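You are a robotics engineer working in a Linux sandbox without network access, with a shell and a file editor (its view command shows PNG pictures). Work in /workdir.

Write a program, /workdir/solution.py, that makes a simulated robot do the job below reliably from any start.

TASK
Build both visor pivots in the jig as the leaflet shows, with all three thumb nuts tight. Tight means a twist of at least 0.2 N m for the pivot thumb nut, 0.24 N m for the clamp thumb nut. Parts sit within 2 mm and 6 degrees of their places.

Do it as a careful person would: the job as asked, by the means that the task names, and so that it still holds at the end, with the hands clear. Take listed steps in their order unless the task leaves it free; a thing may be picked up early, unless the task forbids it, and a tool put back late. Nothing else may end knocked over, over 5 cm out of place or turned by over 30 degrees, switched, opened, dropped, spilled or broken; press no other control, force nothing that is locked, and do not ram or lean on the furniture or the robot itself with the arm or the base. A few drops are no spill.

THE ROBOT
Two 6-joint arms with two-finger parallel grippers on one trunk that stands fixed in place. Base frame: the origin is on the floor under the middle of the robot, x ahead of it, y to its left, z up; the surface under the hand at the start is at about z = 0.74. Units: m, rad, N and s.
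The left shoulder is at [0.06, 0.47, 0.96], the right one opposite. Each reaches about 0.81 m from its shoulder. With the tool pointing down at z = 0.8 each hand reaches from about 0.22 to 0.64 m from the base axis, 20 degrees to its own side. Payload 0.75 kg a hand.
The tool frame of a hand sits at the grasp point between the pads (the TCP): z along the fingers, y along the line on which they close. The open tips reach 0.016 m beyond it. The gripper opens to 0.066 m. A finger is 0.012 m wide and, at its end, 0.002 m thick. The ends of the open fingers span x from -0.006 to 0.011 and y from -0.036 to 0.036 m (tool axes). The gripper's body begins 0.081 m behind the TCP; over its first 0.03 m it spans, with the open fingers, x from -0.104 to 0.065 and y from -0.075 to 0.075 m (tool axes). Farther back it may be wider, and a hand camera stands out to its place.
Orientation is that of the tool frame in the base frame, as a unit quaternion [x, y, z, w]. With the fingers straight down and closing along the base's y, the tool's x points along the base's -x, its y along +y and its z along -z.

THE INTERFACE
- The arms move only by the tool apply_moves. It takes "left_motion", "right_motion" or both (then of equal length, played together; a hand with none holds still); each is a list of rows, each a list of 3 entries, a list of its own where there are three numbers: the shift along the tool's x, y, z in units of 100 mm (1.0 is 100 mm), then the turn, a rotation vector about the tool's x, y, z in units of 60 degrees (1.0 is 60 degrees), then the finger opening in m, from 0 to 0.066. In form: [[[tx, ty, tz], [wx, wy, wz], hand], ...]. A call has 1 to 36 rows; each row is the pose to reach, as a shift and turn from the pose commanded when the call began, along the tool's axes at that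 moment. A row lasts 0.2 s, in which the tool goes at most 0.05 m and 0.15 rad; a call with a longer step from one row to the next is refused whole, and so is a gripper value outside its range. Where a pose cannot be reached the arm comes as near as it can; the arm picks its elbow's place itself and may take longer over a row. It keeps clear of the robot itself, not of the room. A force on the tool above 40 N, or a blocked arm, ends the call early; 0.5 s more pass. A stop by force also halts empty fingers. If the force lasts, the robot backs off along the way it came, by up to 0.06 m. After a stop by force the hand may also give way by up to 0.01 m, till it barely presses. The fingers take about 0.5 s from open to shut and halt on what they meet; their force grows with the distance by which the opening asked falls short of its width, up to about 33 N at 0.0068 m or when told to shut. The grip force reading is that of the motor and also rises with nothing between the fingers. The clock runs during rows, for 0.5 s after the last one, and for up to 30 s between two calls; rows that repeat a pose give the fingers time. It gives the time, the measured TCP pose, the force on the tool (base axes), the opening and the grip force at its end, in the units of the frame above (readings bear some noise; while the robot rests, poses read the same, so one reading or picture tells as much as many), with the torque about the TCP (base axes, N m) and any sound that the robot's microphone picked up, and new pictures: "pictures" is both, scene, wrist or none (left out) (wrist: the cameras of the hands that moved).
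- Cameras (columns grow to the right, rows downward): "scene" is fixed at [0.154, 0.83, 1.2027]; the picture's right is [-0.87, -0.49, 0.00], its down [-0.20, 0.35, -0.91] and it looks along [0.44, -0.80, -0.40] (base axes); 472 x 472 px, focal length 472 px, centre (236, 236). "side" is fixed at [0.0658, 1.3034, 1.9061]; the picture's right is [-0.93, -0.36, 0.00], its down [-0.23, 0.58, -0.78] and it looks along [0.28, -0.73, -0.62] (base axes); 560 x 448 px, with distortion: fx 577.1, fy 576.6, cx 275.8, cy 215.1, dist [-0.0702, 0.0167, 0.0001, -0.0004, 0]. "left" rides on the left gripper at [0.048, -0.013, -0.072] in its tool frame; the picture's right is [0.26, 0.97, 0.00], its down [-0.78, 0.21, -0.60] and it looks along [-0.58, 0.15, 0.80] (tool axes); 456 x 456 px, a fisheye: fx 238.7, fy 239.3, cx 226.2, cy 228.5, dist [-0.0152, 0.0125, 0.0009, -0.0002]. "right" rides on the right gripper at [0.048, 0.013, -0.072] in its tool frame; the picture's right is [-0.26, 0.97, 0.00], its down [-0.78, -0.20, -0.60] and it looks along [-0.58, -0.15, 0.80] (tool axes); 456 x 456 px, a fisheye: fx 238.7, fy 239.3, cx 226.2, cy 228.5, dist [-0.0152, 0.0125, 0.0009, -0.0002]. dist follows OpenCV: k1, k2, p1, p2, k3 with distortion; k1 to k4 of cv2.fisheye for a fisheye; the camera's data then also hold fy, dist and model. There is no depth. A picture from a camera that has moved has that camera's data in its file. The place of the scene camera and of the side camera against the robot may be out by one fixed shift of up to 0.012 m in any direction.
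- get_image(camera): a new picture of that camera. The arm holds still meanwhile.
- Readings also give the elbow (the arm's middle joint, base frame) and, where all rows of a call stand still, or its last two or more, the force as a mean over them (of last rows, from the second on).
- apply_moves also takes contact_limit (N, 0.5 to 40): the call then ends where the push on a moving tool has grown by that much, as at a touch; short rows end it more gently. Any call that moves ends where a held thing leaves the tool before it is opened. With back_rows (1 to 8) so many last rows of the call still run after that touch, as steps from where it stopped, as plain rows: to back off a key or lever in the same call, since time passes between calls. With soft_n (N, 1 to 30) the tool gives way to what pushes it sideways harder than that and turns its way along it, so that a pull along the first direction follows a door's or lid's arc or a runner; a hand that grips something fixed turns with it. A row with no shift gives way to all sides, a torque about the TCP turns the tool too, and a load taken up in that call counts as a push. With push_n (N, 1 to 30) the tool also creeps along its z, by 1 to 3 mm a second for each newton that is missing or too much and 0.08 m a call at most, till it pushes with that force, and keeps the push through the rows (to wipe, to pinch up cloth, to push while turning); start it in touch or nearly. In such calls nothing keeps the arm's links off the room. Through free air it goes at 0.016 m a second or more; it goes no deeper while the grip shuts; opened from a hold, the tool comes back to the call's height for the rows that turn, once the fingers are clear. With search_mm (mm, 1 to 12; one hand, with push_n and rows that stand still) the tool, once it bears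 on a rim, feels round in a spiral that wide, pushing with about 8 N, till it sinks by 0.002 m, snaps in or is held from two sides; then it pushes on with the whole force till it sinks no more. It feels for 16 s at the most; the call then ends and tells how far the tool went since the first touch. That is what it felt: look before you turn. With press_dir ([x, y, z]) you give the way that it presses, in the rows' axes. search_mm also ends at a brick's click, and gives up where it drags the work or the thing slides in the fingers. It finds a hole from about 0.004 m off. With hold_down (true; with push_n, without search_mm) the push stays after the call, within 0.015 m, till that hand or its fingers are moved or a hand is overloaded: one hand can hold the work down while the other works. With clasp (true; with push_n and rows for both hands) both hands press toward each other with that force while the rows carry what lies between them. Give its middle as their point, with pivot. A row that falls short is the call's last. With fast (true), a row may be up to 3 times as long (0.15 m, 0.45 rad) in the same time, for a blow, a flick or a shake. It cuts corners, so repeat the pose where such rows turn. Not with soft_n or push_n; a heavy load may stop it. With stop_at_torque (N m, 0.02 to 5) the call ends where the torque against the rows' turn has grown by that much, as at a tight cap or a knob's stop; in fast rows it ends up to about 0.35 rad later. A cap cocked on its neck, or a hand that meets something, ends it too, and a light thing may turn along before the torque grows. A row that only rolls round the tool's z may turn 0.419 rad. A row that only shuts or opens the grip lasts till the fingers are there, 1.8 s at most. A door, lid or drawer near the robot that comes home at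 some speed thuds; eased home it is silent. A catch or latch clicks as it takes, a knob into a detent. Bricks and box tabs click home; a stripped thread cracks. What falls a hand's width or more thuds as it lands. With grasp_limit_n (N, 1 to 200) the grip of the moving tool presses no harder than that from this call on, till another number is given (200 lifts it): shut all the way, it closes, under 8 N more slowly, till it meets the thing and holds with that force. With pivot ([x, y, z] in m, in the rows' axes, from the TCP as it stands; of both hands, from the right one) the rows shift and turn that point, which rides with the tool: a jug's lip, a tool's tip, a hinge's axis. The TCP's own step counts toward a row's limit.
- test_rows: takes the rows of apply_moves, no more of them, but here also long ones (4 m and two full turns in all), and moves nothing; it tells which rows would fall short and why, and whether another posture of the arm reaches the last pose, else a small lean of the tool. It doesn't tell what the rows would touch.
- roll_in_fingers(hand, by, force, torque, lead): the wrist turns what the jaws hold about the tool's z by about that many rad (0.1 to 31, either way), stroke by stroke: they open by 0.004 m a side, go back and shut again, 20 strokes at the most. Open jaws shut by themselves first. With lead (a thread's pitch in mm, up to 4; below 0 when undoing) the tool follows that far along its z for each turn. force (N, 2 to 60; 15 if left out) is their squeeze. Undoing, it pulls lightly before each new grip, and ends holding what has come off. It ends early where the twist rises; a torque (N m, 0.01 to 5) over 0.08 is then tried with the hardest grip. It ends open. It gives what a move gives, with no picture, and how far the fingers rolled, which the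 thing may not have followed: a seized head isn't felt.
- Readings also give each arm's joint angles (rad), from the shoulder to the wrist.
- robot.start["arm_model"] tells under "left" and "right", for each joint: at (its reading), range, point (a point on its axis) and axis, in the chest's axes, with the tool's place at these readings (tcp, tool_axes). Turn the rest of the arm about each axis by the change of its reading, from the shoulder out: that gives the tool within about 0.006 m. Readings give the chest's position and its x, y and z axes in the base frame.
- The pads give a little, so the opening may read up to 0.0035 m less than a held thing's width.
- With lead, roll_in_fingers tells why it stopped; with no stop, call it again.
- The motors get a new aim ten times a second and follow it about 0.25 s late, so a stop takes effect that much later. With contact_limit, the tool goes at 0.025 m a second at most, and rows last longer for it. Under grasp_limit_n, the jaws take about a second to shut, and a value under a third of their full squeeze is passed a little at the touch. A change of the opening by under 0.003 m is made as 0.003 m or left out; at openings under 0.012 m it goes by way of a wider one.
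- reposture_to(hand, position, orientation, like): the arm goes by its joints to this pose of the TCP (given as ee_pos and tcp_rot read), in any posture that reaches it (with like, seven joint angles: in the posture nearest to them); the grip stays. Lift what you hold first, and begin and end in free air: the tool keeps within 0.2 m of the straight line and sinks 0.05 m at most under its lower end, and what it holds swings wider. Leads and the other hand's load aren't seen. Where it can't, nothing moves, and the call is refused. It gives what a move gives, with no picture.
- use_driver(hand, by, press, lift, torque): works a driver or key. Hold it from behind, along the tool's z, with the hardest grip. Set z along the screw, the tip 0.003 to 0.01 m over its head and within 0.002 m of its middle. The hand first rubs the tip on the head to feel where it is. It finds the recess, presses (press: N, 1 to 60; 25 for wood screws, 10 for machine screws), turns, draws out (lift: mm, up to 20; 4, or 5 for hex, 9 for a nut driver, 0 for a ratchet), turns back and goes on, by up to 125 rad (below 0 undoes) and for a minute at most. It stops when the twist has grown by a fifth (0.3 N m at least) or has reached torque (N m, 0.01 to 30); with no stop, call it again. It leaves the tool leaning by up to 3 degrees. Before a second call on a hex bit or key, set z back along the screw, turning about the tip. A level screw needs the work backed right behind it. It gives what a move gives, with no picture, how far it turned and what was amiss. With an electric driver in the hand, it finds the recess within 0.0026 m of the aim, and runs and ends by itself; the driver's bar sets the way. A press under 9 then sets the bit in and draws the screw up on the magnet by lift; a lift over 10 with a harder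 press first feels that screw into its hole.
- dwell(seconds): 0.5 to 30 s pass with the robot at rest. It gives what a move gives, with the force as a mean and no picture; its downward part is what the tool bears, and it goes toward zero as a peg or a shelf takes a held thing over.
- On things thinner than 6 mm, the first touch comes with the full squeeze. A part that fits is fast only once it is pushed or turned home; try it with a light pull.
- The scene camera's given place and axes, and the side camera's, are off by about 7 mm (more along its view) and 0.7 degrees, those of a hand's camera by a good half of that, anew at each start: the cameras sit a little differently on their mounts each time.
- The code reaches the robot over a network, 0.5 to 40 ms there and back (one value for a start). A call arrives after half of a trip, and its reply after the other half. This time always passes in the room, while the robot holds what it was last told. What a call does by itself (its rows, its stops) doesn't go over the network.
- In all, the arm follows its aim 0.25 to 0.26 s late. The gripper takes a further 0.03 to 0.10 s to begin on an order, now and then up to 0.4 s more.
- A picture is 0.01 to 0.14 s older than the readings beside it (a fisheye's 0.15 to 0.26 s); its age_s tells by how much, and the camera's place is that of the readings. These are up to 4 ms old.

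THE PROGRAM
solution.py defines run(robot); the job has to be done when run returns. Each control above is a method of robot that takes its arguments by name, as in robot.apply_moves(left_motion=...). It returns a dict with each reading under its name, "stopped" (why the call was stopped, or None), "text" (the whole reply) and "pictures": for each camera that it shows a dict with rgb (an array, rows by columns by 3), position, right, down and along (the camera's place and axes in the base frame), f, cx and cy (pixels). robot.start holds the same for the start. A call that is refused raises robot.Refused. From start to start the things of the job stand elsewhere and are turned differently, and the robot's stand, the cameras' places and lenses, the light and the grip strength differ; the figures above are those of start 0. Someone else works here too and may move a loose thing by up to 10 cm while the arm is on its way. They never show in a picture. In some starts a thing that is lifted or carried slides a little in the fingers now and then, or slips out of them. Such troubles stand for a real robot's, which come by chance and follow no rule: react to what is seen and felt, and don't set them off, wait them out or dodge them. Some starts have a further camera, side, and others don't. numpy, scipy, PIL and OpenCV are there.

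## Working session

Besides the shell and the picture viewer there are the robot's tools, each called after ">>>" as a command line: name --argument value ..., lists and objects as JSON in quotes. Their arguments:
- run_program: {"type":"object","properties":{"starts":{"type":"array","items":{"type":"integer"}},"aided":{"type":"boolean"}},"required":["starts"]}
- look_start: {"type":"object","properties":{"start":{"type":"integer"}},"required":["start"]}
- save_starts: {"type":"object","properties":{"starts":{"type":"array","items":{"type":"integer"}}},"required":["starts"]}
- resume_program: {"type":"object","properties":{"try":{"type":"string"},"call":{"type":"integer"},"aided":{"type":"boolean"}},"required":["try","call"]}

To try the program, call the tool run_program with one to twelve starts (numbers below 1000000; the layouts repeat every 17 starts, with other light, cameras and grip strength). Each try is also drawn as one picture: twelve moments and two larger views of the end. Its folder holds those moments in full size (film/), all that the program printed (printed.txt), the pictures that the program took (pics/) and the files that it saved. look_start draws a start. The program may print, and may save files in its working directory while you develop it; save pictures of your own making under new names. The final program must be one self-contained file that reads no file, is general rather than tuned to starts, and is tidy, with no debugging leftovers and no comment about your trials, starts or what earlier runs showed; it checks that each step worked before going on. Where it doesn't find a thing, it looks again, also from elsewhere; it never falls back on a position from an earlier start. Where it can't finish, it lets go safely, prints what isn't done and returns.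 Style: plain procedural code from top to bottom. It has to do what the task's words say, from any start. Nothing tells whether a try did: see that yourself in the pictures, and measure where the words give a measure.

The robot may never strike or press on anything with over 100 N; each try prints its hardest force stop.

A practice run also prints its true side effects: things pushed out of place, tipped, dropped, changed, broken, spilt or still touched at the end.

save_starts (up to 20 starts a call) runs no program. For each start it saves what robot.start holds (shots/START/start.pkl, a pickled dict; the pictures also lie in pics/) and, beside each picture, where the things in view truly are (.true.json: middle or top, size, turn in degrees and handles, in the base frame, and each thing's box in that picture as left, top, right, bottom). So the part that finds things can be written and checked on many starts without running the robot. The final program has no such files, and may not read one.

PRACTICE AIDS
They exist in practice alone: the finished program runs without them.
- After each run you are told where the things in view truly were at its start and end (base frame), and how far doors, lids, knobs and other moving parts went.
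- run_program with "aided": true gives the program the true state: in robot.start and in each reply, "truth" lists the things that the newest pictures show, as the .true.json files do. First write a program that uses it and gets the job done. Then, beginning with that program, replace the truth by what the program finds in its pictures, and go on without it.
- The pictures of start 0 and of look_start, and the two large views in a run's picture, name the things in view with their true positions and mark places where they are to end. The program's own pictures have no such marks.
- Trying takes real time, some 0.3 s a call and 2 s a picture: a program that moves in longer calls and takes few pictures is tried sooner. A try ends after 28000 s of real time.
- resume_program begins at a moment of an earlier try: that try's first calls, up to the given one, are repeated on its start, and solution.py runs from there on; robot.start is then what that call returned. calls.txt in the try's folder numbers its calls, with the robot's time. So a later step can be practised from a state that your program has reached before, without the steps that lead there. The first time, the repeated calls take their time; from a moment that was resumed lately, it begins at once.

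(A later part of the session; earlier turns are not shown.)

```bash
cd /workdir && cat src/f_grip.py
```

```text
# ---------------------------------------------------------------- planning grips and resting places

# For each part: where along it the pads take it, how high over its foot the fingertips end, its width there.
GRIPS = dict(plate=(13.5, 3.0, 53.3), clamp=(0, 5.5, 31.5), pawl=(-2, 3.5, 11.8), buffer=(0, 3.2, 12.5),
             catch=(13.5, 3.5, 12.0), wheel=(0, 3.3, 36.5), cover=(4, 2.8, 54.2), nut=(0, 3.5, 25.0))
HOUSING = np.array(list(product((-109, 70), (-80, 80), (-76, -146))))    # the gripper's body and its way in
HOUSING_PLANES = solid(HOUSING)
CELL = 2.5
CORNER = np.array([150, -750])
TAKEN = 99
EASY_REACH = REACH - 24        # so far from the shoulder a hand takes a part from straight above


def use(hand):
    """Gets the other arm out of this hand's way."""
    park(HANDS[hand == 'left'])


def standing(skip=None):
    """All that stands on the table, as (kind, pose)."""
    jig = state['things']['jig']
    return [('board', state['things'][hand]) for hand in HANDS] + [('jig', jig)] * (skip != 'jig') \
        + [(kind, jig @ T) for kind, T in state['built'] if skip != 'jig'] \
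        + [(part['kind'], part['pose']) for part in state['loose'] if part is not skip]


def hand_points(opening):
    """Points on the fingers."""
    blade = FINGER[0].reshape(2, 2, 2, 3)
    blade = np.array([blade[0] + (blade[1] - blade[0]) * k for k in (0, 0.07, 0.2, 0.4, 0.7, 1)])
    points = np.concatenate([(blade[:, 0] + (blade[:, 1] - blade[:, 0]) * k).reshape(-1, 3) for k in (0, 0.5, 1)])
    points = points + [0, opening / 2, 0]
    return np.r_[points, points * [1, -1, 1]]


def room(T, opening, things):
    """How near the hand comes to the table or to these things."""
    points = apply(T, np.r_[hand_points(opening), HOUSING])
    gaps, low = [points[:, 2].min() - TABLE], apply(T, HOUSING)[:, 2].min() < TABLE + 66
    for kind, U in things:
        if low:
            gaps.append(-depth_in(HOUSING_PLANES, apply(inv(T) @ U, SHAPES[kind]['edges'][::3, :3])).max())
        if norm(U[:2, 3] - T[:2, 3]) < 2 * SHAPES[kind]['size'] + 120:
            bodies = SHAPES[kind]['solids'] if is_over('jig', U[:3, 3]) else [SHAPES[kind]['hull']]
            gaps += [-depth_in(planes, apply(inv(U), points)).max() for planes in bodies]
    return min(gaps)


def grip_on(kind, spin, pitch=0.0, roll=0.0, x=None):
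    """The tool's pose in the part's frame, with the part in the middle of the pads."""
    return flat(GRIPS[kind][0] if x is None else x, 0, GRIPS[kind][1] + 2.5, spin) @ DOWN @ turn(y=pitch) \
        @ turn(x=roll) @ shift(-4, 0, 2.5 - TIP)


def spins(kind):
    return np.radians(np.arange(0, 360, 15 if SHAPES[kind].get('round') else 180))


def reachable(hand, T, limit=REACH - 10):
    """Whether the hand gets to a pose and to the place above it, with some turn of the wrist to spare."""
    if any(stretch(hand, U) > limit or not clear_of_trunk(U) for U in (T, T @ shift(z=-30))):
        return False
    q = posture(hand, T)
    return q is not None and abs(q[5]) < HIGHEST[5] - 0.2


def free_opening(T, width, things):
    """The opening with which the hand best gets down to a grip, and the room that it then has."""
    openings = [min(OPEN, width + extra) for extra in (14, 10, 7)]
    return max(((o, min(2.5, room(T, o, things), (o - width) / 2 - 2.5)) for o in openings), key=lambda c: c[1])


def floor_plan(skip):
    """The height of the free surfaces over the table, and TAKEN elsewhere."""
    plan = np.zeros((260, 600), np.uint8)
    for kind, T in standing(skip):
        outline = cv2.convexHull(cells_of(apply(T, SHAPES[kind]['corners']))[:, ::-1].astype(np.int32))
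        cv2.fillConvexPoly(plan, outline, 8 if kind == 'board' else TAKEN)
    return plan


def cells_of(points):
    return np.round((points[..., :2] - CORNER) / CELL).astype(int).clip(0, (259, 599))


def footprint(kind, margin):
    """Points that cover a part's outline, widened by a margin."""
    low, high = SHAPES[kind]['corners'].min(0) - margin, SHAPES[kind]['corners'].max(0) + margin
    xs, ys = (np.linspace(a, b, int((b - a) / 7) + 2) for a, b in zip(low[:2], high[:2]))
    points = np.array([(x, y, 0) for x in xs for y in ys])
    return points[norm(points) < high[0] + 1] if SHAPES[kind].get('round') else points


def distance_to(hands, points):
    """How far points are from the nearest of these hands' shoulders, as seen from above."""
    return np.min([norm((points - arms[hand]['shoulder'])[..., :2]) for hand in hands], 0)


def resting_places(part, takers, reach=EASY_REACH):
    """Poses in which a part would lie flat and free within reach of one of these hands, the best first."""
    kind, plan, front = part['kind'], floor_plan(part if part['flat'] else None), state['front']
    sides = [state['things'][hand][1, 3] for hand in HANDS]
    grid = np.array([(x, y, 0) for x in np.arange(front + 30, front + 290, 8.0)
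                     for y in np.arange(sides[1] - 100, sides[0] + 100, 8.0)])
    grid, places = grid[(distance_to(takers, grid) < reach) & (distance_to(takers, grid) > 290)], []
    cost = norm(grid[:, :2] - middle_of(part)[:2]) + 2 * (TRUNK + 80 - grid[:, 0]).clip(0) \
        + 8 * (distance_to(takers, grid) - EASY_REACH).clip(0)
    for margin, toll in ((24, 0), (15, 300), (9, 900)):
        for yaw in np.radians(np.arange(0, 360, 15)):
            U = turn(z=yaw) @ shift(-GRIPS[kind][0])
            points = grid[:, None] + apply(U, footprint(kind, margin))
            heights = plan[tuple(np.moveaxis(cells_of(points), -1, 0))]
            good = (np.ptp(heights, axis=1) == 0) & (heights[:, 0] < TAKEN) & (points[..., 0].min(1) > front)
            places += [(cost[k] + toll, shift(*grid[k, :2], TABLE + heights[k, 0].item()) @ U)
                       for k in np.flatnonzero(good)]
    return np.array([T for _, T in sorted(places, key=lambda pair: pair[0])[::5]]).reshape(-1, 4, 4)


def rough_grips(part):
    """All ways to take a part as it lies, the plainest first: (tool in the part's frame, width)."""
    kind, found = part['kind'], []
    x, _, width = GRIPS[kind]
    places, asides = [(spin, x, width, 0) for spin in spins(kind)], (0, 3, -3) if width < 13 else (0,)
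    if kind in ('pawl', 'catch'):
        middle, length = SHAPES[kind]['middle'][0], np.ptp(SHAPES[kind]['corners'][:, 0])
        places += [(spin, middle + d, width, 0.1) for spin in spins(kind) for d in (-5, 5)]
        places += [(spin + np.pi / 2, middle, length, 0.5) for spin in spins(kind)]
    if kind in ('plate', 'cover'):
        places += [(spin, other, width, 0.2) for spin in spins(kind) for other in (-8, 26, 42)]
    for spin, x, width, cost in places:
        for pitch in np.radians(np.arange(-135, 225, 7.5)):
            for roll in [0] + [k * 3 / width for k in (-1, 1)]:
                G = grip_on(kind, spin, pitch, roll, x)
                lean = tilt_of(part['pose'] @ G @ DOWN)
                if lean < 0.9:
                    total = cost + lean + tilt_of(G @ DOWN) + abs(roll) * width / 8
                    found += [(total + abs(d) / 15, G @ shift(d), width) for d in asides]
    return [(G, width) for _, G, width in sorted(found, key=lambda c: c[0])]


def plan_move(part, side):
    """A way to take a part and lay it down flat: where a hand can take it for fitting, else nearer to that hand,
    else anywhere. Gives (hand, grip, opening, tool at the end), or None."""
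    things, grips, takers = standing(part), rough_grips(part), fitters(part['kind'], side)
    nearest = sorted(HANDS, key=lambda h: norm(middle_of(part) - arms[h]['shoulder']))
    nearer = min(distance_to(takers, middle_of(part)) - 30, REACH + 90)
    for choice, (hands, reach) in enumerate(((takers, EASY_REACH), (takers, nearer), (nearest[:1], EASY_REACH))):
        goals = resting_places(part, hands, reach)
        suits = lru_cache(None)(lambda k: choice > 0 or plan_fitting(part, side, goals[k]) is not None)
        for needed in (2.0, 0.7) if len(goals) else ():
            for hand in nearest:
                for G, width in grips:
                    if stretch(hand, part['pose'] @ G) > REACH - 10:
                        continue
                    opening, gap = free_opening(part['pose'] @ G, width, things)
                    if gap < needed:
                        G = G @ shift(z=-1.5)
                        opening, gap = free_opening(part['pose'] @ G, width, things)
                    if gap < needed or not reachable(hand, part['pose'] @ G):
                        continue
                    end = way_down(hand, goals @ righted(part['kind'], G), opening, things, suits)
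                    if end is not None:
                        return hand, G, opening, end
    return None


def way_down(hand, ends, opening, things, suits=lambda k: True):
    """An early one of these poses of the tool that the hand reaches with room to let go, or None."""
    far = norm((ends @ [0, 0, -WRIST, 1])[:, :3] - arms[hand]['shoulder'])
    early = np.flatnonzero((far < REACH - 20) & (far > 300))[:40]
    good = (k for k in early if suits(k) and reachable(hand, ends[k]) and room(ends[k], opening, things) > 1)
    return next((ends[k] for k in good), None)


def righted(kind, G):
    """The tool's pose to a resting place when it sets a part down as upright as the hand's lean allows."""
    lean, pad = tilt_of(G @ DOWN), apply(G, [4, 0, TIP - 2.5])
    axis = unit(np.cross(G[:3, 2], [0, 0, -1]))
    U = shift(*pad) @ turn(*axis * max(0, lean - 0.8)) @ shift(*-pad)
    tips = apply(U @ G, hand_points(15))[:, 2].min()
    return shift(z=max(1 - lowest(kind, U), 2.2 - tips)) @ U @ G


def plan_drag(part, hand):
    """A way to draw a part toward the shoulder with shut fingers behind it: (poses of the tool, shift), or None."""
    middle, things, found = middle_of(part), standing(part), []
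    points, inward = apply(part['pose'], SHAPES[part['kind']]['edges'][:, :3]), arms[hand]['shoulder'] - middle
    for slant, height in product(np.arange(-1, 1.1, 0.2), (2.5, 10.5)):
        U = flat(*middle[:2], TABLE + height, np.arctan2(inward[1], inward[0]) + slant)
        along, aside, up = apply(inv(U), points).T
        path = [within_reach(hand, U @ flat(along[abs(aside) < 12].min() + x, 0, TIP, np.pi) @ DOWN, REACH - 14)
                for x in range(-22, 51, 12)]
        if up[abs(aside) < 12].max() > 3 and all(reachable(hand, T, REACH) and room(T, 0, things) > 1 for T in path):
            rub = max(depth_in(SHAPES[kind]['hull'], apply(inv(T), points + U[:3, 0] * d)).max()
                      for kind, T in things for d in (20, 40, 60))
            found.append((max(rub, 0) + 3 * abs(slant) + height / 2, path, 57 * U[:3, 0]))
    return min(found, key=lambda c: c[0])[1:] if found else None


# ---------------------------------------------------------------- taking and laying down

def settle_at(hand, goal, tolerance=1.2):
    """Moves to a pose, and again while it has come to rest off it with nothing in its way.
    Tells whether it has got there; if not, it draws back."""
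    for k in range(4):
        free = move(hand, goal, pace=14, rest=1)
        gap = pose_gap(goal, tool(hand))[:3]
        note('   again ' if k else '   arrive', gap, 'Fz', push_of(hand))  #D
        if not free or abs(gap).max() < tolerance or gap[2] < -4 and push_of(hand) > 6.5:
            break
    if norm(gap) > tolerance + 3:
        draw_back(hand)
    return norm(gap) <= tolerance + 3


def in_hand(hand, view, slack=1.0):
    """Fits the held part to a view of the fingers, also where it may have slid in them. Gives the fit's score."""
    hold, view = arms[hand]['holds'], dict(prepare(view), q=None)
    kind, expected = hold['kind'], hold['pose']
    spread = np.array([2, 1, 0.5, 0.01, 0.03, 0.02]) * slack
    if SHAPES[kind].get('round'):
        expected = expected @ turn(z=-yaw_of(DOWN @ expected))
        spread[5] = 0.001
    starts = [expected, slide(kind, [expected], view, 12)[0][1]]
    result = max((fit(kind, T, [view], spread, prior=expected) for T in starts), key=lambda r: r['score'])
    if result['score'] < hold['score'] - 0.15:
        pads = shift(4, 0, TIP - 2.5)
        starts = [shift(z=z) @ pads @ turn(y=a) @ inv(pads) @ expected for z in (-3, 0, 3, 6) for a in (-0.15, 0, 0.15)]
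        slid = max((fit(kind, T, [view], spread * [1, 1, 2, 1, 2, 1]) for _, T in slide(kind, starts, view, 16)[:6]),
                   key=lambda r: r['score'])
        note('   SLID', unstep(inv(expected) @ slid['pose']) * [1, 1, 1, 1e3, 1e3, 1e3], slid['score'], result['score'])  #D
        result = slid if slid['score'] > result['score'] + 0.1 else result
    note('   in hand', kind, unstep(inv(expected) @ result['pose']) * [1, 1, 1, 1e3, 1e3, 1e3],  #D
         round(result['score'], 2), round(result['seen'], 2), 'gap %.1f' % gap_of(hand))  #D
    hold.update(pose=result['pose'], score=max(hold['score'], result['score']))
    return result['score']


def take(hand, part, G, opening):
    """Picks a part up with the grip G. Tells whether the hand has it."""
    kind = part['kind']
    use(hand)
    arms[hand]['opening'] = opening
    travel(hand, part['pose'] @ G @ shift(z=-30))
    renew_command(hand)
    view, swing = in_colour(kind, take_view(hand)), 0.001 if SHAPES[kind].get('round') else 0.05
    start = slide(kind, [part['pose']], view, 16)[0][1]
    level, free = (fit_in_colour(kind, start, [view], [4, 4, z, tilt, tilt, swing], reaches=(3, 3, 2, 2, 1.5))
                   for z, tilt in ((0.1, 0.002), (2, 0.015)))
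    result = free if free['score'] > level['score'] + 0.12 else level
    keep('hover', view, kind=kind, pose=result['pose'])  #D
    note('take', hand, kind, unstep(inv(part['pose']) @ result['pose']) * [1, 1, 1, 1e3, 1e3, 1e3],  #D
         round(result['score'], 2))  #D
    if result['score'] < 0.42 or norm((result['pose'] - part['pose'])[:3, 3]) > 7:
        return False
    part['pose'] = result['pose']
    if not settle_at(hand, part['pose'] @ G):
        return False
    set_fingers(hand, 0, pictures='wrist', grasp_limit_n=200)
    held = inv(tool(hand)) @ shift(z=1.1) @ part['pose']       # the pads lift a part a little as they shut
    held[1, 3] -= apply(held, [apply(G, [4, 0, TIP - 2.5])[0], 0, 5])[1]
    view = take_view(hand)
    arms[hand]['holds'] = dict(kind=kind, pose=held, gap=gap_of(hand), score=0)
    state['loose'] = [other for other in state['loose'] if other is not part]
    gripped = gap_of(hand) > 4 and in_hand(hand, view) > 0.23
    keep('closed', view, kind=kind, held=arms[hand]['holds']['pose'])  #D
    if gripped:
        draw_back(hand)
    else:
        let_go(hand, opening)
    return gripped


def let_go(hand, opening):
    """Opens the fingers and draws them back from what they held."""
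    if arms[hand]['holds']:
        release(hand)
    set_fingers(hand, min(OPEN, opening))
    draw_back(hand)


def put_down(hand, end, opening):
    travel(hand, end @ shift(z=-30))
    move(hand, end, pace=14, rest=1)
    let_go(hand, opening)


def draw_near(part):
    """Draws a part toward the nearer shoulder."""
    hand = nearer_hand(middle_of(part))
    plan = plan_drag(part, hand)
    if plan is None:
        raise Trouble('there is no way to take the %s' % part['kind'])
    path, d = plan
    note('drag', hand, part['kind'], show(path[0] @ DOWN), d)  #D
    use(hand)
    set_fingers(hand, 0, grasp_limit_n=200)
    travel(hand, path[0] @ shift(z=-30))
    if not settle_at(hand, path[0], 2):
        return
    move(hand, *path[1:], pace=8, rest=1)
    note('   dragged', pose_gap(path[-1], tool(hand))[:3])  #D
    move(hand, shift(*d[:2] / -8, 3) @ tool(hand))
    draw_back(hand)
    part['pose'] = shift(*d) @ part['pose']


def lay_aside(part, side):
    """Lays a part down flat and free, on its way to this side of the jig. With no grip on it, draws it nearer."""
    plan = plan_move(part, side)
    if plan is None:
        return draw_near(part)
    hand, G, opening, end = plan
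    note('lay aside', hand, part['kind'], 'grip', show(G @ DOWN), 'to', show(end @ DOWN))  #D
    if take(hand, part, G, opening):
        put_down(hand, end, opening)


def free_hand(hand):
    """After a mishap: lays down what the hand holds, or lets go where it is, and lifts it clear."""
    hold = arms[hand]['holds']
    if hold:
        draw_back(hand)
        part, opening = dict(kind=hold['kind'], pose=tool(hand) @ hold['pose'], flat=True), min(OPEN, hold['gap'] + 10)
        end = way_down(hand, resting_places(part, [hand]) @ righted(hold['kind'], inv(hold['pose'])), opening, standing())
        if end is None:
            raise Trouble('there is no room to lay down the %s' % hold['kind'])
        put_down(hand, end, opening)
    elif tool(hand)[2, 3] < CLEAR - 40:
        let_go(hand, gap_of(hand) + 9)
```

```bash
cd /workdir && python w/dbg.py 033_start101 290 400 'poise|found|next|again' | cut -c1-170; echo ======; python w/dbg.py 033_start95 1354 1382 'found|next|again' | cut -c1-170
```

```text
291 placed pawl [0.1 0.1 0.6 7 1.9 5.1] 0.76 {w .75}
291 595s ===== ('buffer', 0)
292 placed pawl [0 0.1 0.6 7.1 1.8 1.7] 0.76 {w .74}
295 605s examine buffer [428.6 219.1 740 0 0] [741.5 2] True 0.87
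298 take left buffer [0.6 0.3 0 0 0 -0] 0.84
299 arrive [0.4 -0.5 1.1] Fz 2.4
304 hover [-1 0.1 17.4 -1.7 -14.2 -1574.3] {i .8} {i .66} {w .78}
306 sunk [0.5 0.5 -0.8] Fz 4.9
307 SLID [-1.1 -0.4 3.3 1.4 -79.5 0.4] 0.7946207557083541 0.6314654380994181
307 p8.0 aim[0 0] miss[0.1 1.5 2.1] tilt[-62 -58] Fz4.6 {i[-1.1 -0.4 3.3 | 1 -80 0] .79} {w .78}
311 sunk [-0.2 1.3 -2.2] Fz 2.3
313 p8.0 aim[-0.4 0.6] miss[-0.3 1.7 -4.3] tilt[33 25] Fz5.5 {i[-0.3 -0.1 -0.2 | -0 31 0] .75} {w .77}
314 home [-0.3 1.6 3.6 32.5 25.1 -1568.4] F [-4.3 3.7 10.6]
314 637s MISHAP the buffer does not go down on its pin
340 jig at [407.5 27.5 740 90.7 0]
340 board left [432.5 357.5 740 0 0] [434.7 358.8 740 1 0] {w[3.9 2.3 0.2 | -4 -2 4] .77}
340 board right [440 -250 740 0 0] [442.4 -251.4 740 0.6 0]
340 687s ===== ('buffer', 0)
342 placed buffer [0 0.1 -0.3 -2.5 0.3 0] 0.0 {w[-1.8 1.7 -0.5 | 3 1 -3] .78}
343 placed pawl [0 0.1 0.6 3.8 2.9 7] 0.75 {w .73}
346 714s examine buffer [400.8 194.6 740 0 0] [740.6 2.2] True 0.84
349 take left buffer [1.4 -0.1 0 0 0 -0] 0.84
350 arrive [0.1 0.5 0.5] Fz 4.1
355 hover [-0.1 0.5 16.8 -3.4 -20.2 -1566] {i .8} {i .82} {w .78}
358 sunk [0.1 0.6 -2.4] Fz 3.4
360 p8.0 aim[0 0] miss[0.3 0.5 -4.1] tilt[-7 -11] Fz3 {i .82} {w .78}
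361 home [0.3 0.7 0.6 -5.5 -10.2 -1569.7] F [-2.9 2.6 5.8]
365 placed buffer [0.1 0.4 0.7 -8 -1 0] 0.81 {w .75}
365 743s ===== ('buffer', 1)
367 placed pawl [0.1 -0.1 0.2 -4.7 6.2 4] 0.75 {w .7}
369 758s examine buffer [480.9 -383.1 740 0 0] [741.4 1.3] True 0.88
372 take right buffer [5.4 -10.4 0 0 0 -0] 0.0
374 770s examine buffer [491.7 -404.7 740 0 0] [759.3 2.8] True 0.0
376 775s examine buffer [457.2 -407.7 740 0 0] [718.1 2.2] True 0.0
376 775s MISHAP the buffer is not where it seemed to be
400 jig at [407.5 27.5 740 90.5 0]
400 board left [432.5 357.5 740 0 0] [434.7 358.8 740 1 0] {w[4.6 2.3 0.8 | -6 -2 8] .78}
400 board right [440 -250 740 0 0] [442.4 -251.4 740 0.6 0]
400 822s ===== ('buffer', 1)
======
1354 arrive [0.6 -0.2 2.2] Fz 5.3
1361 hover [0.3 0.3 27.5 1.9 0.4 -10.9] {i[1.1 0.5 0.2 | -0 -2 -4] .8} {i .85} {w .67}
1362 poise [0.2 -0.1] 2.4 [0.8 6 2.5 0.8 0.2 0.2] Fz 2.8
1363 sunk [-0.5 0.2 -2.8] Fz 3.3
1365 p19.0 aim[-0.4 -0.2] miss[-0.9 0.7 -5.1] tilt[1 7] Fz2.8 {i .86} {w .69}
1367 poise [-0.3 0.2] 3.4 [1 3.5 4.9 0.9 -0.8 1.9] Fz 3.0
1368 sunk [-0.5 0.3 -1.9] Fz 3.4
1370 p6.0 aim[0 0] miss[-0.4 0.4 -2] tilt[0 -53] Fz6.2 {i[0.3 0 0.1 | -1 -54 -1] .84} {w .67}
1371 poise [-0.1 -0.1] 13.6 [1.3 -14.6 1.7 0.6 2.2 3.3] Fz 12.7
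1372 sunk [4.6 -3 12.5] Fz 21.9
1373 swept [5.6 -3.1 11.8] Fz 22.8
1374 SLID [-1.2 0.1 1.8 7.1 197 -0.7] 0.8374046329599836 0.32150367840563643
1374 p6.0 aim[0 -0.4] miss[3.5 -2.3 2.8] tilt[-6 176] Fz22.6 {i[-1.2 0.1 1.8 | 7 197 -1] .84} {w .67}
1375 poise [0.6 -1.5] 12.3 [2.8 -15.8 -4.2 0 3.1 4.8] Fz 15.1
1376 poise [-0.6 -1.9] 12.2 [4.4 -22.4 -2.7 2.5 2.1 3.2] Fz 18.1
1377 poise [-0.7 -1.4] 12.3 [5 -29.8 0.3 2.4 -1.2 4.6] Fz 20.3
1378 sunk [4.1 -5 12.5] Fz 29.4
1379 swept [5.2 -5.4 11.9] Fz 27.0
1380 SLID [-1.2 0 2.3 2.8 170.6 -1.8] 0.8165454904823214 0.26063042526210545
1380 2609s MISHAP the cover has tipped in the fingers {i[-1.2 0 2.3 | 3 171 -2] .82} {w .7}
```

```bash
cd /workdir && cat src/b_arm.py
```

```text
# ---------------------------------------------------------------- arms

JOINTS = [0, 1, 3, 4, 5, 6]
SHOULDER = np.eye(6)[1]    # the joint that lowers the whole arm
WRIST = 199.7          # from the wrist's centre to the TCP
REACH = 594.0          # from the shoulder to the wrist's centre
TIP = 15.8             # from the TCP to the fingertips
WRIST_STIFFNESS = 12.5   # N m for each rad that the last joint trails its command
GIVE = np.array([6, 6, 2.8, 9, 3.6, 0]) / 1e6      # rad by which each joint yields to a torque of 1 N mm
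TRUNK = 214.0          # the middle of the gripper's body has to stay ahead of this
OPEN = 66.0
CLEAR = 865.0          # height of the TCP on the way from place to place
LOWEST = np.array([-1.9, -1.2, 0.5, -1.3, 0.2, -2.98])
HIGHEST = np.array([1.9, 1.2, 2.9, 1.3, 2.15, 2.98])


def set_up_arm(hand, start):
    model = start['arm_model'][hand]
    chest = np.array(start['chest position'])
    home = shift(*1000 * (model['tcp'] + chest))
    home[:3, :3] = Rotation.from_matrix(np.array(model['tool_axes']).T).as_matrix()
    points = 1000 * (np.array(model['point']) + chest)[JOINTS]
    arms[hand] = dict(
        home=home, at=np.array(model['at'])[JOINTS], points=points, shoulder=points[1],
        axes=unit(np.array(model['axis'])[JOINTS]),
        sense=np.sign(model['axis'][0][2]),    # of the first and last joints: the arms are mirror images
        mount=inv(read_pose(hand, start)) @ picture_pose(start['pictures'][hand]),
        errors=np.zeros(12),       # of the six joints' readings, and of the camera's mount
        lag=np.array([[-2.5, 6, -0.5, -2, -4, -3], [2.8, 43, 11, 2, 4, 3]]) / 1000,
        landing=np.array([2, 6, 6, -1, 1, 2]) / 1000, landings=1,
        command=None, opening=OPEN, holds=None)


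def forward(hand, q, jacobian=False):
    arm = arms[hand]
    T, axes, points = np.eye(4), [], []
    for axis, point, angle in zip(arm['axes'], arm['points'], q - arm['at']):
        axes.append(T[:3, :3] @ axis)
        points.append(apply(T, point))
        joint = turn(*axis * angle)
        joint[:3, 3] = point - joint[:3, :3] @ point
        T = T @ joint
    T = T @ arm['home']
    if jacobian:
        return T, np.r_[np.cross(axes, T[:3, 3] - points).T, np.transpose(axes)]
    return T


def pose_gap(goal, T):
    return np.r_[goal[:3, 3] - T[:3, 3], cv2.Rodrigues(goal[:3, :3] @ T[:3, :3].T)[0].ravel()]


def inverse(hand, goal, q):
    scale = np.array([1, 1, 1, 300, 300, 300])
    for _ in range(25):
        T, J = forward(hand, q, True)
        J = J * scale[:, None]
        d = np.linalg.solve(J.T @ J + 5 * np.eye(6), J.T @ (pose_gap(goal, T) * scale))
        q = q + d / max(1, abs(d).max() / 0.4)
        if abs(d).max() < 1e-5:
            break
    return q


def stretch(hand, T):
    return norm(apply(T, [0, 0, -WRIST]) - arms[hand]['shoulder'])


def posture(hand, goal):
    """The true joint angles for a pose of the tool, or None if it is out of reach."""
    if stretch(hand, goal) > REACH:
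        return None
    out = apply(goal, [0, 0, -WRIST]) - arms[hand]['shoulder']
    swing = np.arctan2(out[1], out[0])
    swing, roll = arms[hand]['sense'] * np.array([swing, wrap(swing - yaw_of(goal @ DOWN))])
    q = inverse(hand, goal, np.array([swing, 0.5, 1.4, 0, 1.25, roll]))
    q[5] = wrap(q[5])
    read = q - arms[hand]['errors'][:6]
    if (read < LOWEST).any() or (read > HIGHEST).any() or norm(pose_gap(goal, forward(hand, q))) > 0.2:
        return None
    return q


def clear_of_trunk(T):
    return apply(T, [(-60, 0, -125), (0, 43, -70), (0, -43, -70)])[:, 0].min() > TRUNK


def read_pose(hand, reply):
    T = shift(*1000 * np.array(reply[hand + '_ee_pos']))
    T[:3, :3] = Rotation.from_quat(reply[hand + '_tcp_rot']).as_matrix()
    return T


def read_joints(hand):
    """The joint angles that agree best with both the angles and the pose as they read."""
    q = np.array(state['reply'][hand + '_joint angles'])[JOINTS]
    T, J = forward(hand, q, True)
    scale = np.array([1, 1, 1, 200, 200, 200]) / 200
    J = J * scale[:, None]
    gap = pose_gap(read_pose(hand, state['reply']), T) * scale
    return q + np.linalg.solve(J.T @ J + np.eye(6), J.T @ gap)


def tool(hand):
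    """Where the tool truly is."""
    return forward(hand, read_joints(hand) + arms[hand]['errors'][:6])


def gap_of(hand):
    return 1000 * state['reply'][hand + '_opening']


def push_of(hand):
    """The upward force on the tool."""
    return state['reply'][hand + '_ft_force'][2]


def call(control, **arguments):
    state['reply'] = getattr(state['robot'], control)(**arguments)
    return state['reply']


def send(hand, rows, **options):
    """Plays rows, each a step from the pose now commanded, with the opening that the hand has been given."""
    arm = arms[hand]
    motion = [[[float(v) for v in d[:3] / 100], [float(v) for v in d[3:] * 3 / np.pi], float(arm['opening']) / 1000]
              for d in rows]
    reply = call('apply_moves', **{hand + '_motion': motion}, **options)
    if reply['stopped'] or 'short by' in reply['text']:
        arm['command'] = None
    if arm['holds'] and ('left the tool' in reply['text'] or gap_of(hand) < arm['holds']['gap'] - 5):
        raise Trouble('the %s slipped out of the fingers' % release(hand, known=False)['kind'])
    return reply


def release(hand, known=True):
    """Books what the hand held as a loose part again."""
    hold, arms[hand]['holds'] = arms[hand]['holds'], None
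    state['loose'].append(dict(kind=hold['kind'], pose=tool(hand) @ hold['pose'], flat=known))
    return state['loose'][-1]


def renew_command(hand):
    """Tells the arm anew where it is to be, since rows only give steps from there; after a stop, where it is."""
    arm, here = arms[hand], np.clip(read_joints(hand) - 0.012 * SHOULDER, LOWEST - 0.05, HIGHEST + 0.05)
    for q in [here] if arm['command'] is None else [arm['command'], here]:
        T = forward(hand, q)
        try:
            call('reposture_to', hand=hand, position=(T[:3, 3] / 1000).tolist(),
                 orientation=Rotation.from_matrix(T[:3, :3]).as_quat().tolist(), like=np.insert(q, 2, 0).tolist())
        except state['robot'].Refused:
            continue
        arm['command'] = q
        return
    raise Trouble('the %s arm takes no command where it is' % hand)


def command_of(hand):
    """The joint angles that the arm has been told to take."""
    if arms[hand]['command'] is None:
        renew_command(hand)
    return arms[hand]['command']


def play(hand, commands, **options):
    """Plays a row for each of these joint commands. Tells whether all were played."""
    arm = arms[hand]
    while commands:
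        batch, commands = commands[:20], commands[20:]
        origin = inv(forward(hand, command_of(hand)))
        arm['command'] = batch[-1]
        send(hand, [unstep(origin @ forward(hand, q)) for q in batch], **({} if commands else options))
        if arm['command'] is None:
            return False
    return True


def lags(hand, q):
    """How far friction and weight hold the joints off their commands as they rise (first row) and as they fall."""
    reach = norm((apply(forward(hand, q), [0, 0, -WRIST]) - arms[hand]['shoulder'])[:2])
    return arms[hand]['lag'] + np.outer([30e-6, 68e-6], SHOULDER) * (reach - 500)


def bear(hand, goals, load):
    """Leads the tool through nearby poses while it presses straight down as if it were to sink by load more.
    With no load (None) the joints are left in the middle of their friction."""
    offsets, commands = arms[hand]['errors'][:6], []
    q = read_joints(hand) + offsets
    lag = lags(hand, q).mean(0)
    if load is not None:
        give = forward(hand, q, True)[1][2] * [0, 1, 1, 0, 0, 0]
        lag = np.r_[lag[0], lags(hand, q)[0, 1], lag[2:]] + load * give / (give @ give)
    for goal in goals:
        q = inverse(hand, goal, q)
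        commands.append(q - offsets - lag)
    play(hand, commands)


def press_down(hand, distance, load):
    bear(hand, [shift(z=-d) @ tool(hand) for d in np.r_[np.arange(0, distance, 2.5), distance, distance]], load)


def lowered(hand, q, depth):
    """The joint angles with which the shoulder alone has let the tool down by depth."""
    return q - SHOULDER * depth / forward(hand, q, True)[1][2, 1]


def lifted(hand, q, height):
    """The command with which the shoulder, that has come down under the command q, lifts the tool again."""
    return lowered(hand, q, -height) - SHOULDER * np.ptp(lags(hand, q)[:, 1])


def poise(hand, goal, above, vigour=1.0, tolerance=0.6, point=(0, 0, 0), **options):
    """Lifts the tool, shakes the joints loose and lets it down by the shoulder alone till it is so far above a nearby
    goal; and again, while a point that rides with the tool would miss its place there."""
    arm, offsets = arms[hand], arms[hand]['errors'][:6]
    aim = lowered(hand, inverse(hand, goal, read_joints(hand) + offsets), -above) - offsets
    swing = vigour * np.array([12, 0, -20, 20, 20, 20]) / 1000
    for k in range(5):
        q = aim - arm['landing']
        up = lifted(hand, q, 10 * vigour - above)
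        rows = [up + swing * share for share in (1, 1, 0.5, 0.2, 0, 0)] + [(up + 2 * q) / 3, q, q]
        if not play(hand, [(command_of(hand) + rows[0]) / 2] + rows, **options):
            continue
        arm['landings'] += 1
        arm['landing'] += (read_joints(hand) - aim) / min(arm['landings'], 3)
        end = forward(hand, lowered(hand, read_joints(hand) + offsets, tool(hand)[2, 3] - goal[2, 3]))
        note('     poise', (end - goal)[:2] @ np.r_[point, 1], round(tool(hand)[2, 3] - goal[2, 3], 1),  #D
             (read_joints(hand) - q) * 1e3, 'Fz', state['reply'][hand + '_ft_force'][2])  #D
        if norm(apply(end, point) - apply(goal, point)) < tolerance * (1 + k / 5):
            return


def sink(hand, depth, **options):
    """Lets the tool down slowly by the shoulder alone."""
    q = command_of(hand)
    play(hand, [lowered(hand, q, d) for d in np.r_[np.arange(2, depth, 2), depth, depth]], **options)


def roll(hand, angle, **options):
    """Turns the last joint so that the tool rolls to this angle from the middle of its range."""
    arm = arms[hand]
    by = angle - arm['sense'] * command_of(hand)[5]
    arm['command'] = np.r_[arm['command'][:5], arm['sense'] * angle]
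    return send(hand, [np.eye(6)[5] * a for a in np.linspace(0, by, int(abs(by) / 0.41) + 2)[1:]], **options)


def follow(hand, path, rest=0, free=True, **options):
    """Leads the joints through the readings in path, each commanded ahead by what its friction holds back.
    A move through free air also shows how much that is."""
    arm, command = arms[hand], command_of(hand)
    last, run, commands = read_joints(hand), np.zeros(6), []
    lag = lags(hand, last)
    stuck = np.array([np.minimum(lag[0], last - command), np.maximum(lag[1], last - command)])
    before = last, command, arm['lag'].copy()  #D
    for q in path:
        moves = abs(q - last) > 0.0012
        run = np.where(moves, q - last + run * (run * (q - last) > 0), run)
        lag = lags(hand, q)
        aim = np.where(moves, q - np.where(run > 0, *np.where(abs(run) < 0.03, stuck, lag)), command)
        d = unstep(inv(forward(hand, command)) @ forward(hand, aim))
        count = int(max(norm(d[:3]) / 46, norm(d[3:]) / 0.142)) + 1
        commands += [command + (aim - command) * k / count for k in range(1, count + 1)]
        last, command = np.where(moves, q, last), aim
    if not play(hand, commands + [command] * rest, **options):
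        return False
    seen = read_joints(hand) - command
    MOVES.append((hand, before, np.array(path[-3:]), len(path), run, command, read_joints(hand)))  #D
    for side, sign in enumerate((1, -1)):
        change = np.clip(seen - lag[side], -0.012, 0.012) * [0.2, 0.35, 0.15, 0.15, 0.1, 0.2]
        arm['lag'][side] += change * (run * sign > 0.02) * free
    return True


def move(hand, *goals, pace=42.0, rest=0, force=(0, 0, 0), **options):
    """Takes the tool along straight lines through true poses, leading it by what it takes to exert a force."""
    offsets = arms[hand]['errors'][:6]
    q0, path = read_joints(hand) + offsets, []
    for goal in goals:
        q1 = posture(hand, goal)
        if q1 is None:
            raise Trouble('the %s hand cannot reach %s' % (hand, goal[:3, 3].round()))
        start = forward(hand, q0)
        count = int(max(norm(goal[:3, 3] - start[:3, 3]) / pace, norm(unstep(inv(start) @ goal)[3:]) / 0.13)) + 1
        for k in np.arange(1, count + 1) / count:
            q = q0 + (q1 - q0) * k
            T, J = forward(hand, q, True)
            T[:3, 3] = start[:3, 3] + (goal[:3, 3] - start[:3, 3]) * k
            path.append((inverse(hand, T, q) if stretch(hand, T) < REACH + 3 else q) - offsets + GIVE * (force @ J[:3]))
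        q0 = q1
    return follow(hand, path, rest, not any(force), **options)


def within_reach(hand, T, limit=REACH - 8):
    """T, leant outward about its TCP as far as the arm's length asks."""
    out = unit((T[:3, 3] - arms[hand]['shoulder']) * [1, 1, 0])
    for lean in np.arange(0, 1.0, 0.02):
        leant = shift(*T[:3, 3]) @ turn(out[1] * lean, -out[0] * lean) @ shift(*-T[:3, 3]) @ T
        if stretch(hand, leant) < limit:
            break
    return leant


def raised(hand, T, height):
    """The pose straight above T at this height, drawn in toward the shoulder if the arm is too short for it."""
    T = shift(z=max(0.0, height - T[2, 3])) @ T
    inward = unit((arms[hand]['shoulder'] - T[:3, 3]) * [1, 1, 0])
    while stretch(hand, T) > REACH - 1:
        T = shift(*inward) @ T
    return T


def travel(hand, goal, **options):
    """Goes to a pose over the top of everything on the table."""
    for _ in range(2):
        here = tool(hand)
        way = [raised(hand, T, CLEAR) for T in (here, goal) if T[2, 3] < CLEAR - 12]
        if norm(here[:2, 3] - goal[:2, 3]) < 25 and min(here[2, 3], goal[2, 3]) > CLEAR - 45:
            way = []
        if move(hand, *[T for T in way if posture(hand, T) is not None], goal, **options):
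            return
    raise Trouble('the %s arm is stopped on its way' % hand)


def draw_back(hand, distance=34.0, **options):
    """Draws the hand straight back along its fingers."""
    here = tool(hand)
    q = read_joints(hand) + arms[hand]['errors'][:6]
    path = [inverse(hand, here @ shift(z=-d), q) - arms[hand]['errors'][:6] for d in np.r_[2, 6, 11, 20, distance]]
    follow(hand, path, **options)


def set_fingers(hand, opening, rest=1, **options):
    arms[hand]['opening'] = opening
    send(hand, [np.zeros(6)] * (1 + rest), **options)


def park(hand):
    side = np.sign(arms[hand]['shoulder'][1])
    goal = flat(330, 420 * side, 900) @ DOWN
    if norm(tool(hand)[:3, 3] - goal[:3, 3]) > 30:
        travel(hand, goal)


class Trouble(Exception):
    """A step cannot be done."""
```

```bash
cd /workdir; head -c 900 runs/033_start101/calls.txt; echo; cat runs/033_start101/pics/$(ls runs/033_start101/pics | grep json | sed -n 30p); echo; cat build.py; cat src/a_head.py
```

```text
1 0.8 s reposture_to
2 2.9 s apply_moves
3 3.7 s reposture_to
4 6.9 s apply_moves
5 8.6 s apply_moves
6 10.4 s apply_moves
7 12.0 s apply_moves
8 13.7 s apply_moves
9 15.5 s apply_moves
10 17.0 s apply_moves
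11 18.8 s apply_moves
12 20.5 s apply_moves
13 22.9 s apply_moves
14 24.1 s apply_moves
15 25.8 s apply_moves
16 27.6 s apply_moves
17 29.1 s apply_moves
18 30.9 s apply_moves
19 32.7 s apply_moves
20 34.2 s apply_moves
21 36.0 s apply_moves
22 37.8 s apply_moves
23 46.1 s apply_moves
24 49.1 s apply_moves
25 52.9 s apply_moves
26 57.5 s apply_moves
27 58.4 s apply_moves
28 62.0 s apply_moves
29 66.2 s apply_moves
30 70.8 s apply_moves
31 75.3 s apply_moves
32 77.1 s apply_moves
33 79.8 s apply_moves
34 82.8 s apply_moves
35 87.4 s apply_moves
36 92.0 s apply_moves
37 93.7 s apply_moves
38 98.3 s apply_moves
39 99.7 s apply_moves
40 104.3 s apply_moves
41 108.8 s apply_moves
42 110.8
{"position": [0.3782, 0.1038, 0.9026], "right": [0.8384, -0.0624, 0.5414], "down": [-0.4177, -0.7116, 0.5649], "along": [0.35, -0.6998, -0.6227], "f": 238.7, "cx": 226.2, "cy": 228.5, "fy": 239.3, "dist": [-0.0152, 0.0125, 0.0009, -0.0002], "model": "fisheye", "age_s": 0.211}
"""python build.py final|dev [files...]"""
import sys,re,glob
mode=sys.argv[1]
files=sys.argv[2:] or sorted(glob.glob('src/[a-z]_*.py'))
text=''.join(open(f).read() for f in files)
if mode=='final': text=''.join(l for l in text.splitlines(True) if not l.rstrip().endswith('#D'))
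else: text+=open('src/dev.py').read()
open('solution.py','w').write(text);compile(text,'solution.py','exec');print(len(text.splitlines()),'lines')
"""Builds two visor pivots in their jig. Lengths are in mm, angles in rad, poses are 4 x 4 matrices."""
from functools import lru_cache
from itertools import product

import cv2
import numpy as np
from scipy.spatial import ConvexHull
from scipy.spatial.transform import Rotation

HANDS = ('left', 'right')
TABLE = 740.0
state = {}
arms = {}


# ---------------------------------------------------------------- poses

def shift(x=0.0, y=0.0, z=0.0):
    T = np.eye(4)
    T[:3, 3] = x, y, z
    return T


def turn(x=0.0, y=0.0, z=0.0):
    T = np.eye(4)
    T[:3, :3] = cv2.Rodrigues(np.array([x, y, z], float))[0]
    return T


def step(d):
    """The pose made of the shift d[:3] and the rotation vector d[3:]."""
    return shift(*d[:3]) @ turn(*d[3:])


def unstep(T):
    return np.r_[T[:3, 3], Rotation.from_matrix(T[:3, :3]).as_rotvec()]


def inv(T):
    U = np.eye(4)
    U[:3, :3] = T[:3, :3].T
    U[:3, 3] = -T[:3, :3].T @ T[:3, 3]
    return U


def apply(T, points):
    return np.asarray(points, float) @ T[:3, :3].T + T[:3, 3]


def norm(v):
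    return np.linalg.norm(v, axis=-1)


def unit(v):
    return v / np.maximum(norm(v), 1e-9)[..., None]


def wrap(angle):
    return (angle + np.pi) % (2 * np.pi) - np.pi


def yaw_of(T):
    return np.arctan2(T[1, 0] - T[0, 1], T[0, 0] + T[1, 1])


def tilt_of(T):
    return np.arccos(np.clip(T[2, 2], -1, 1))


def flat(x, y, z, yaw=0.0):
    return shift(x, y, z) @ turn(z=yaw)


DOWN = turn(y=np.pi)
```

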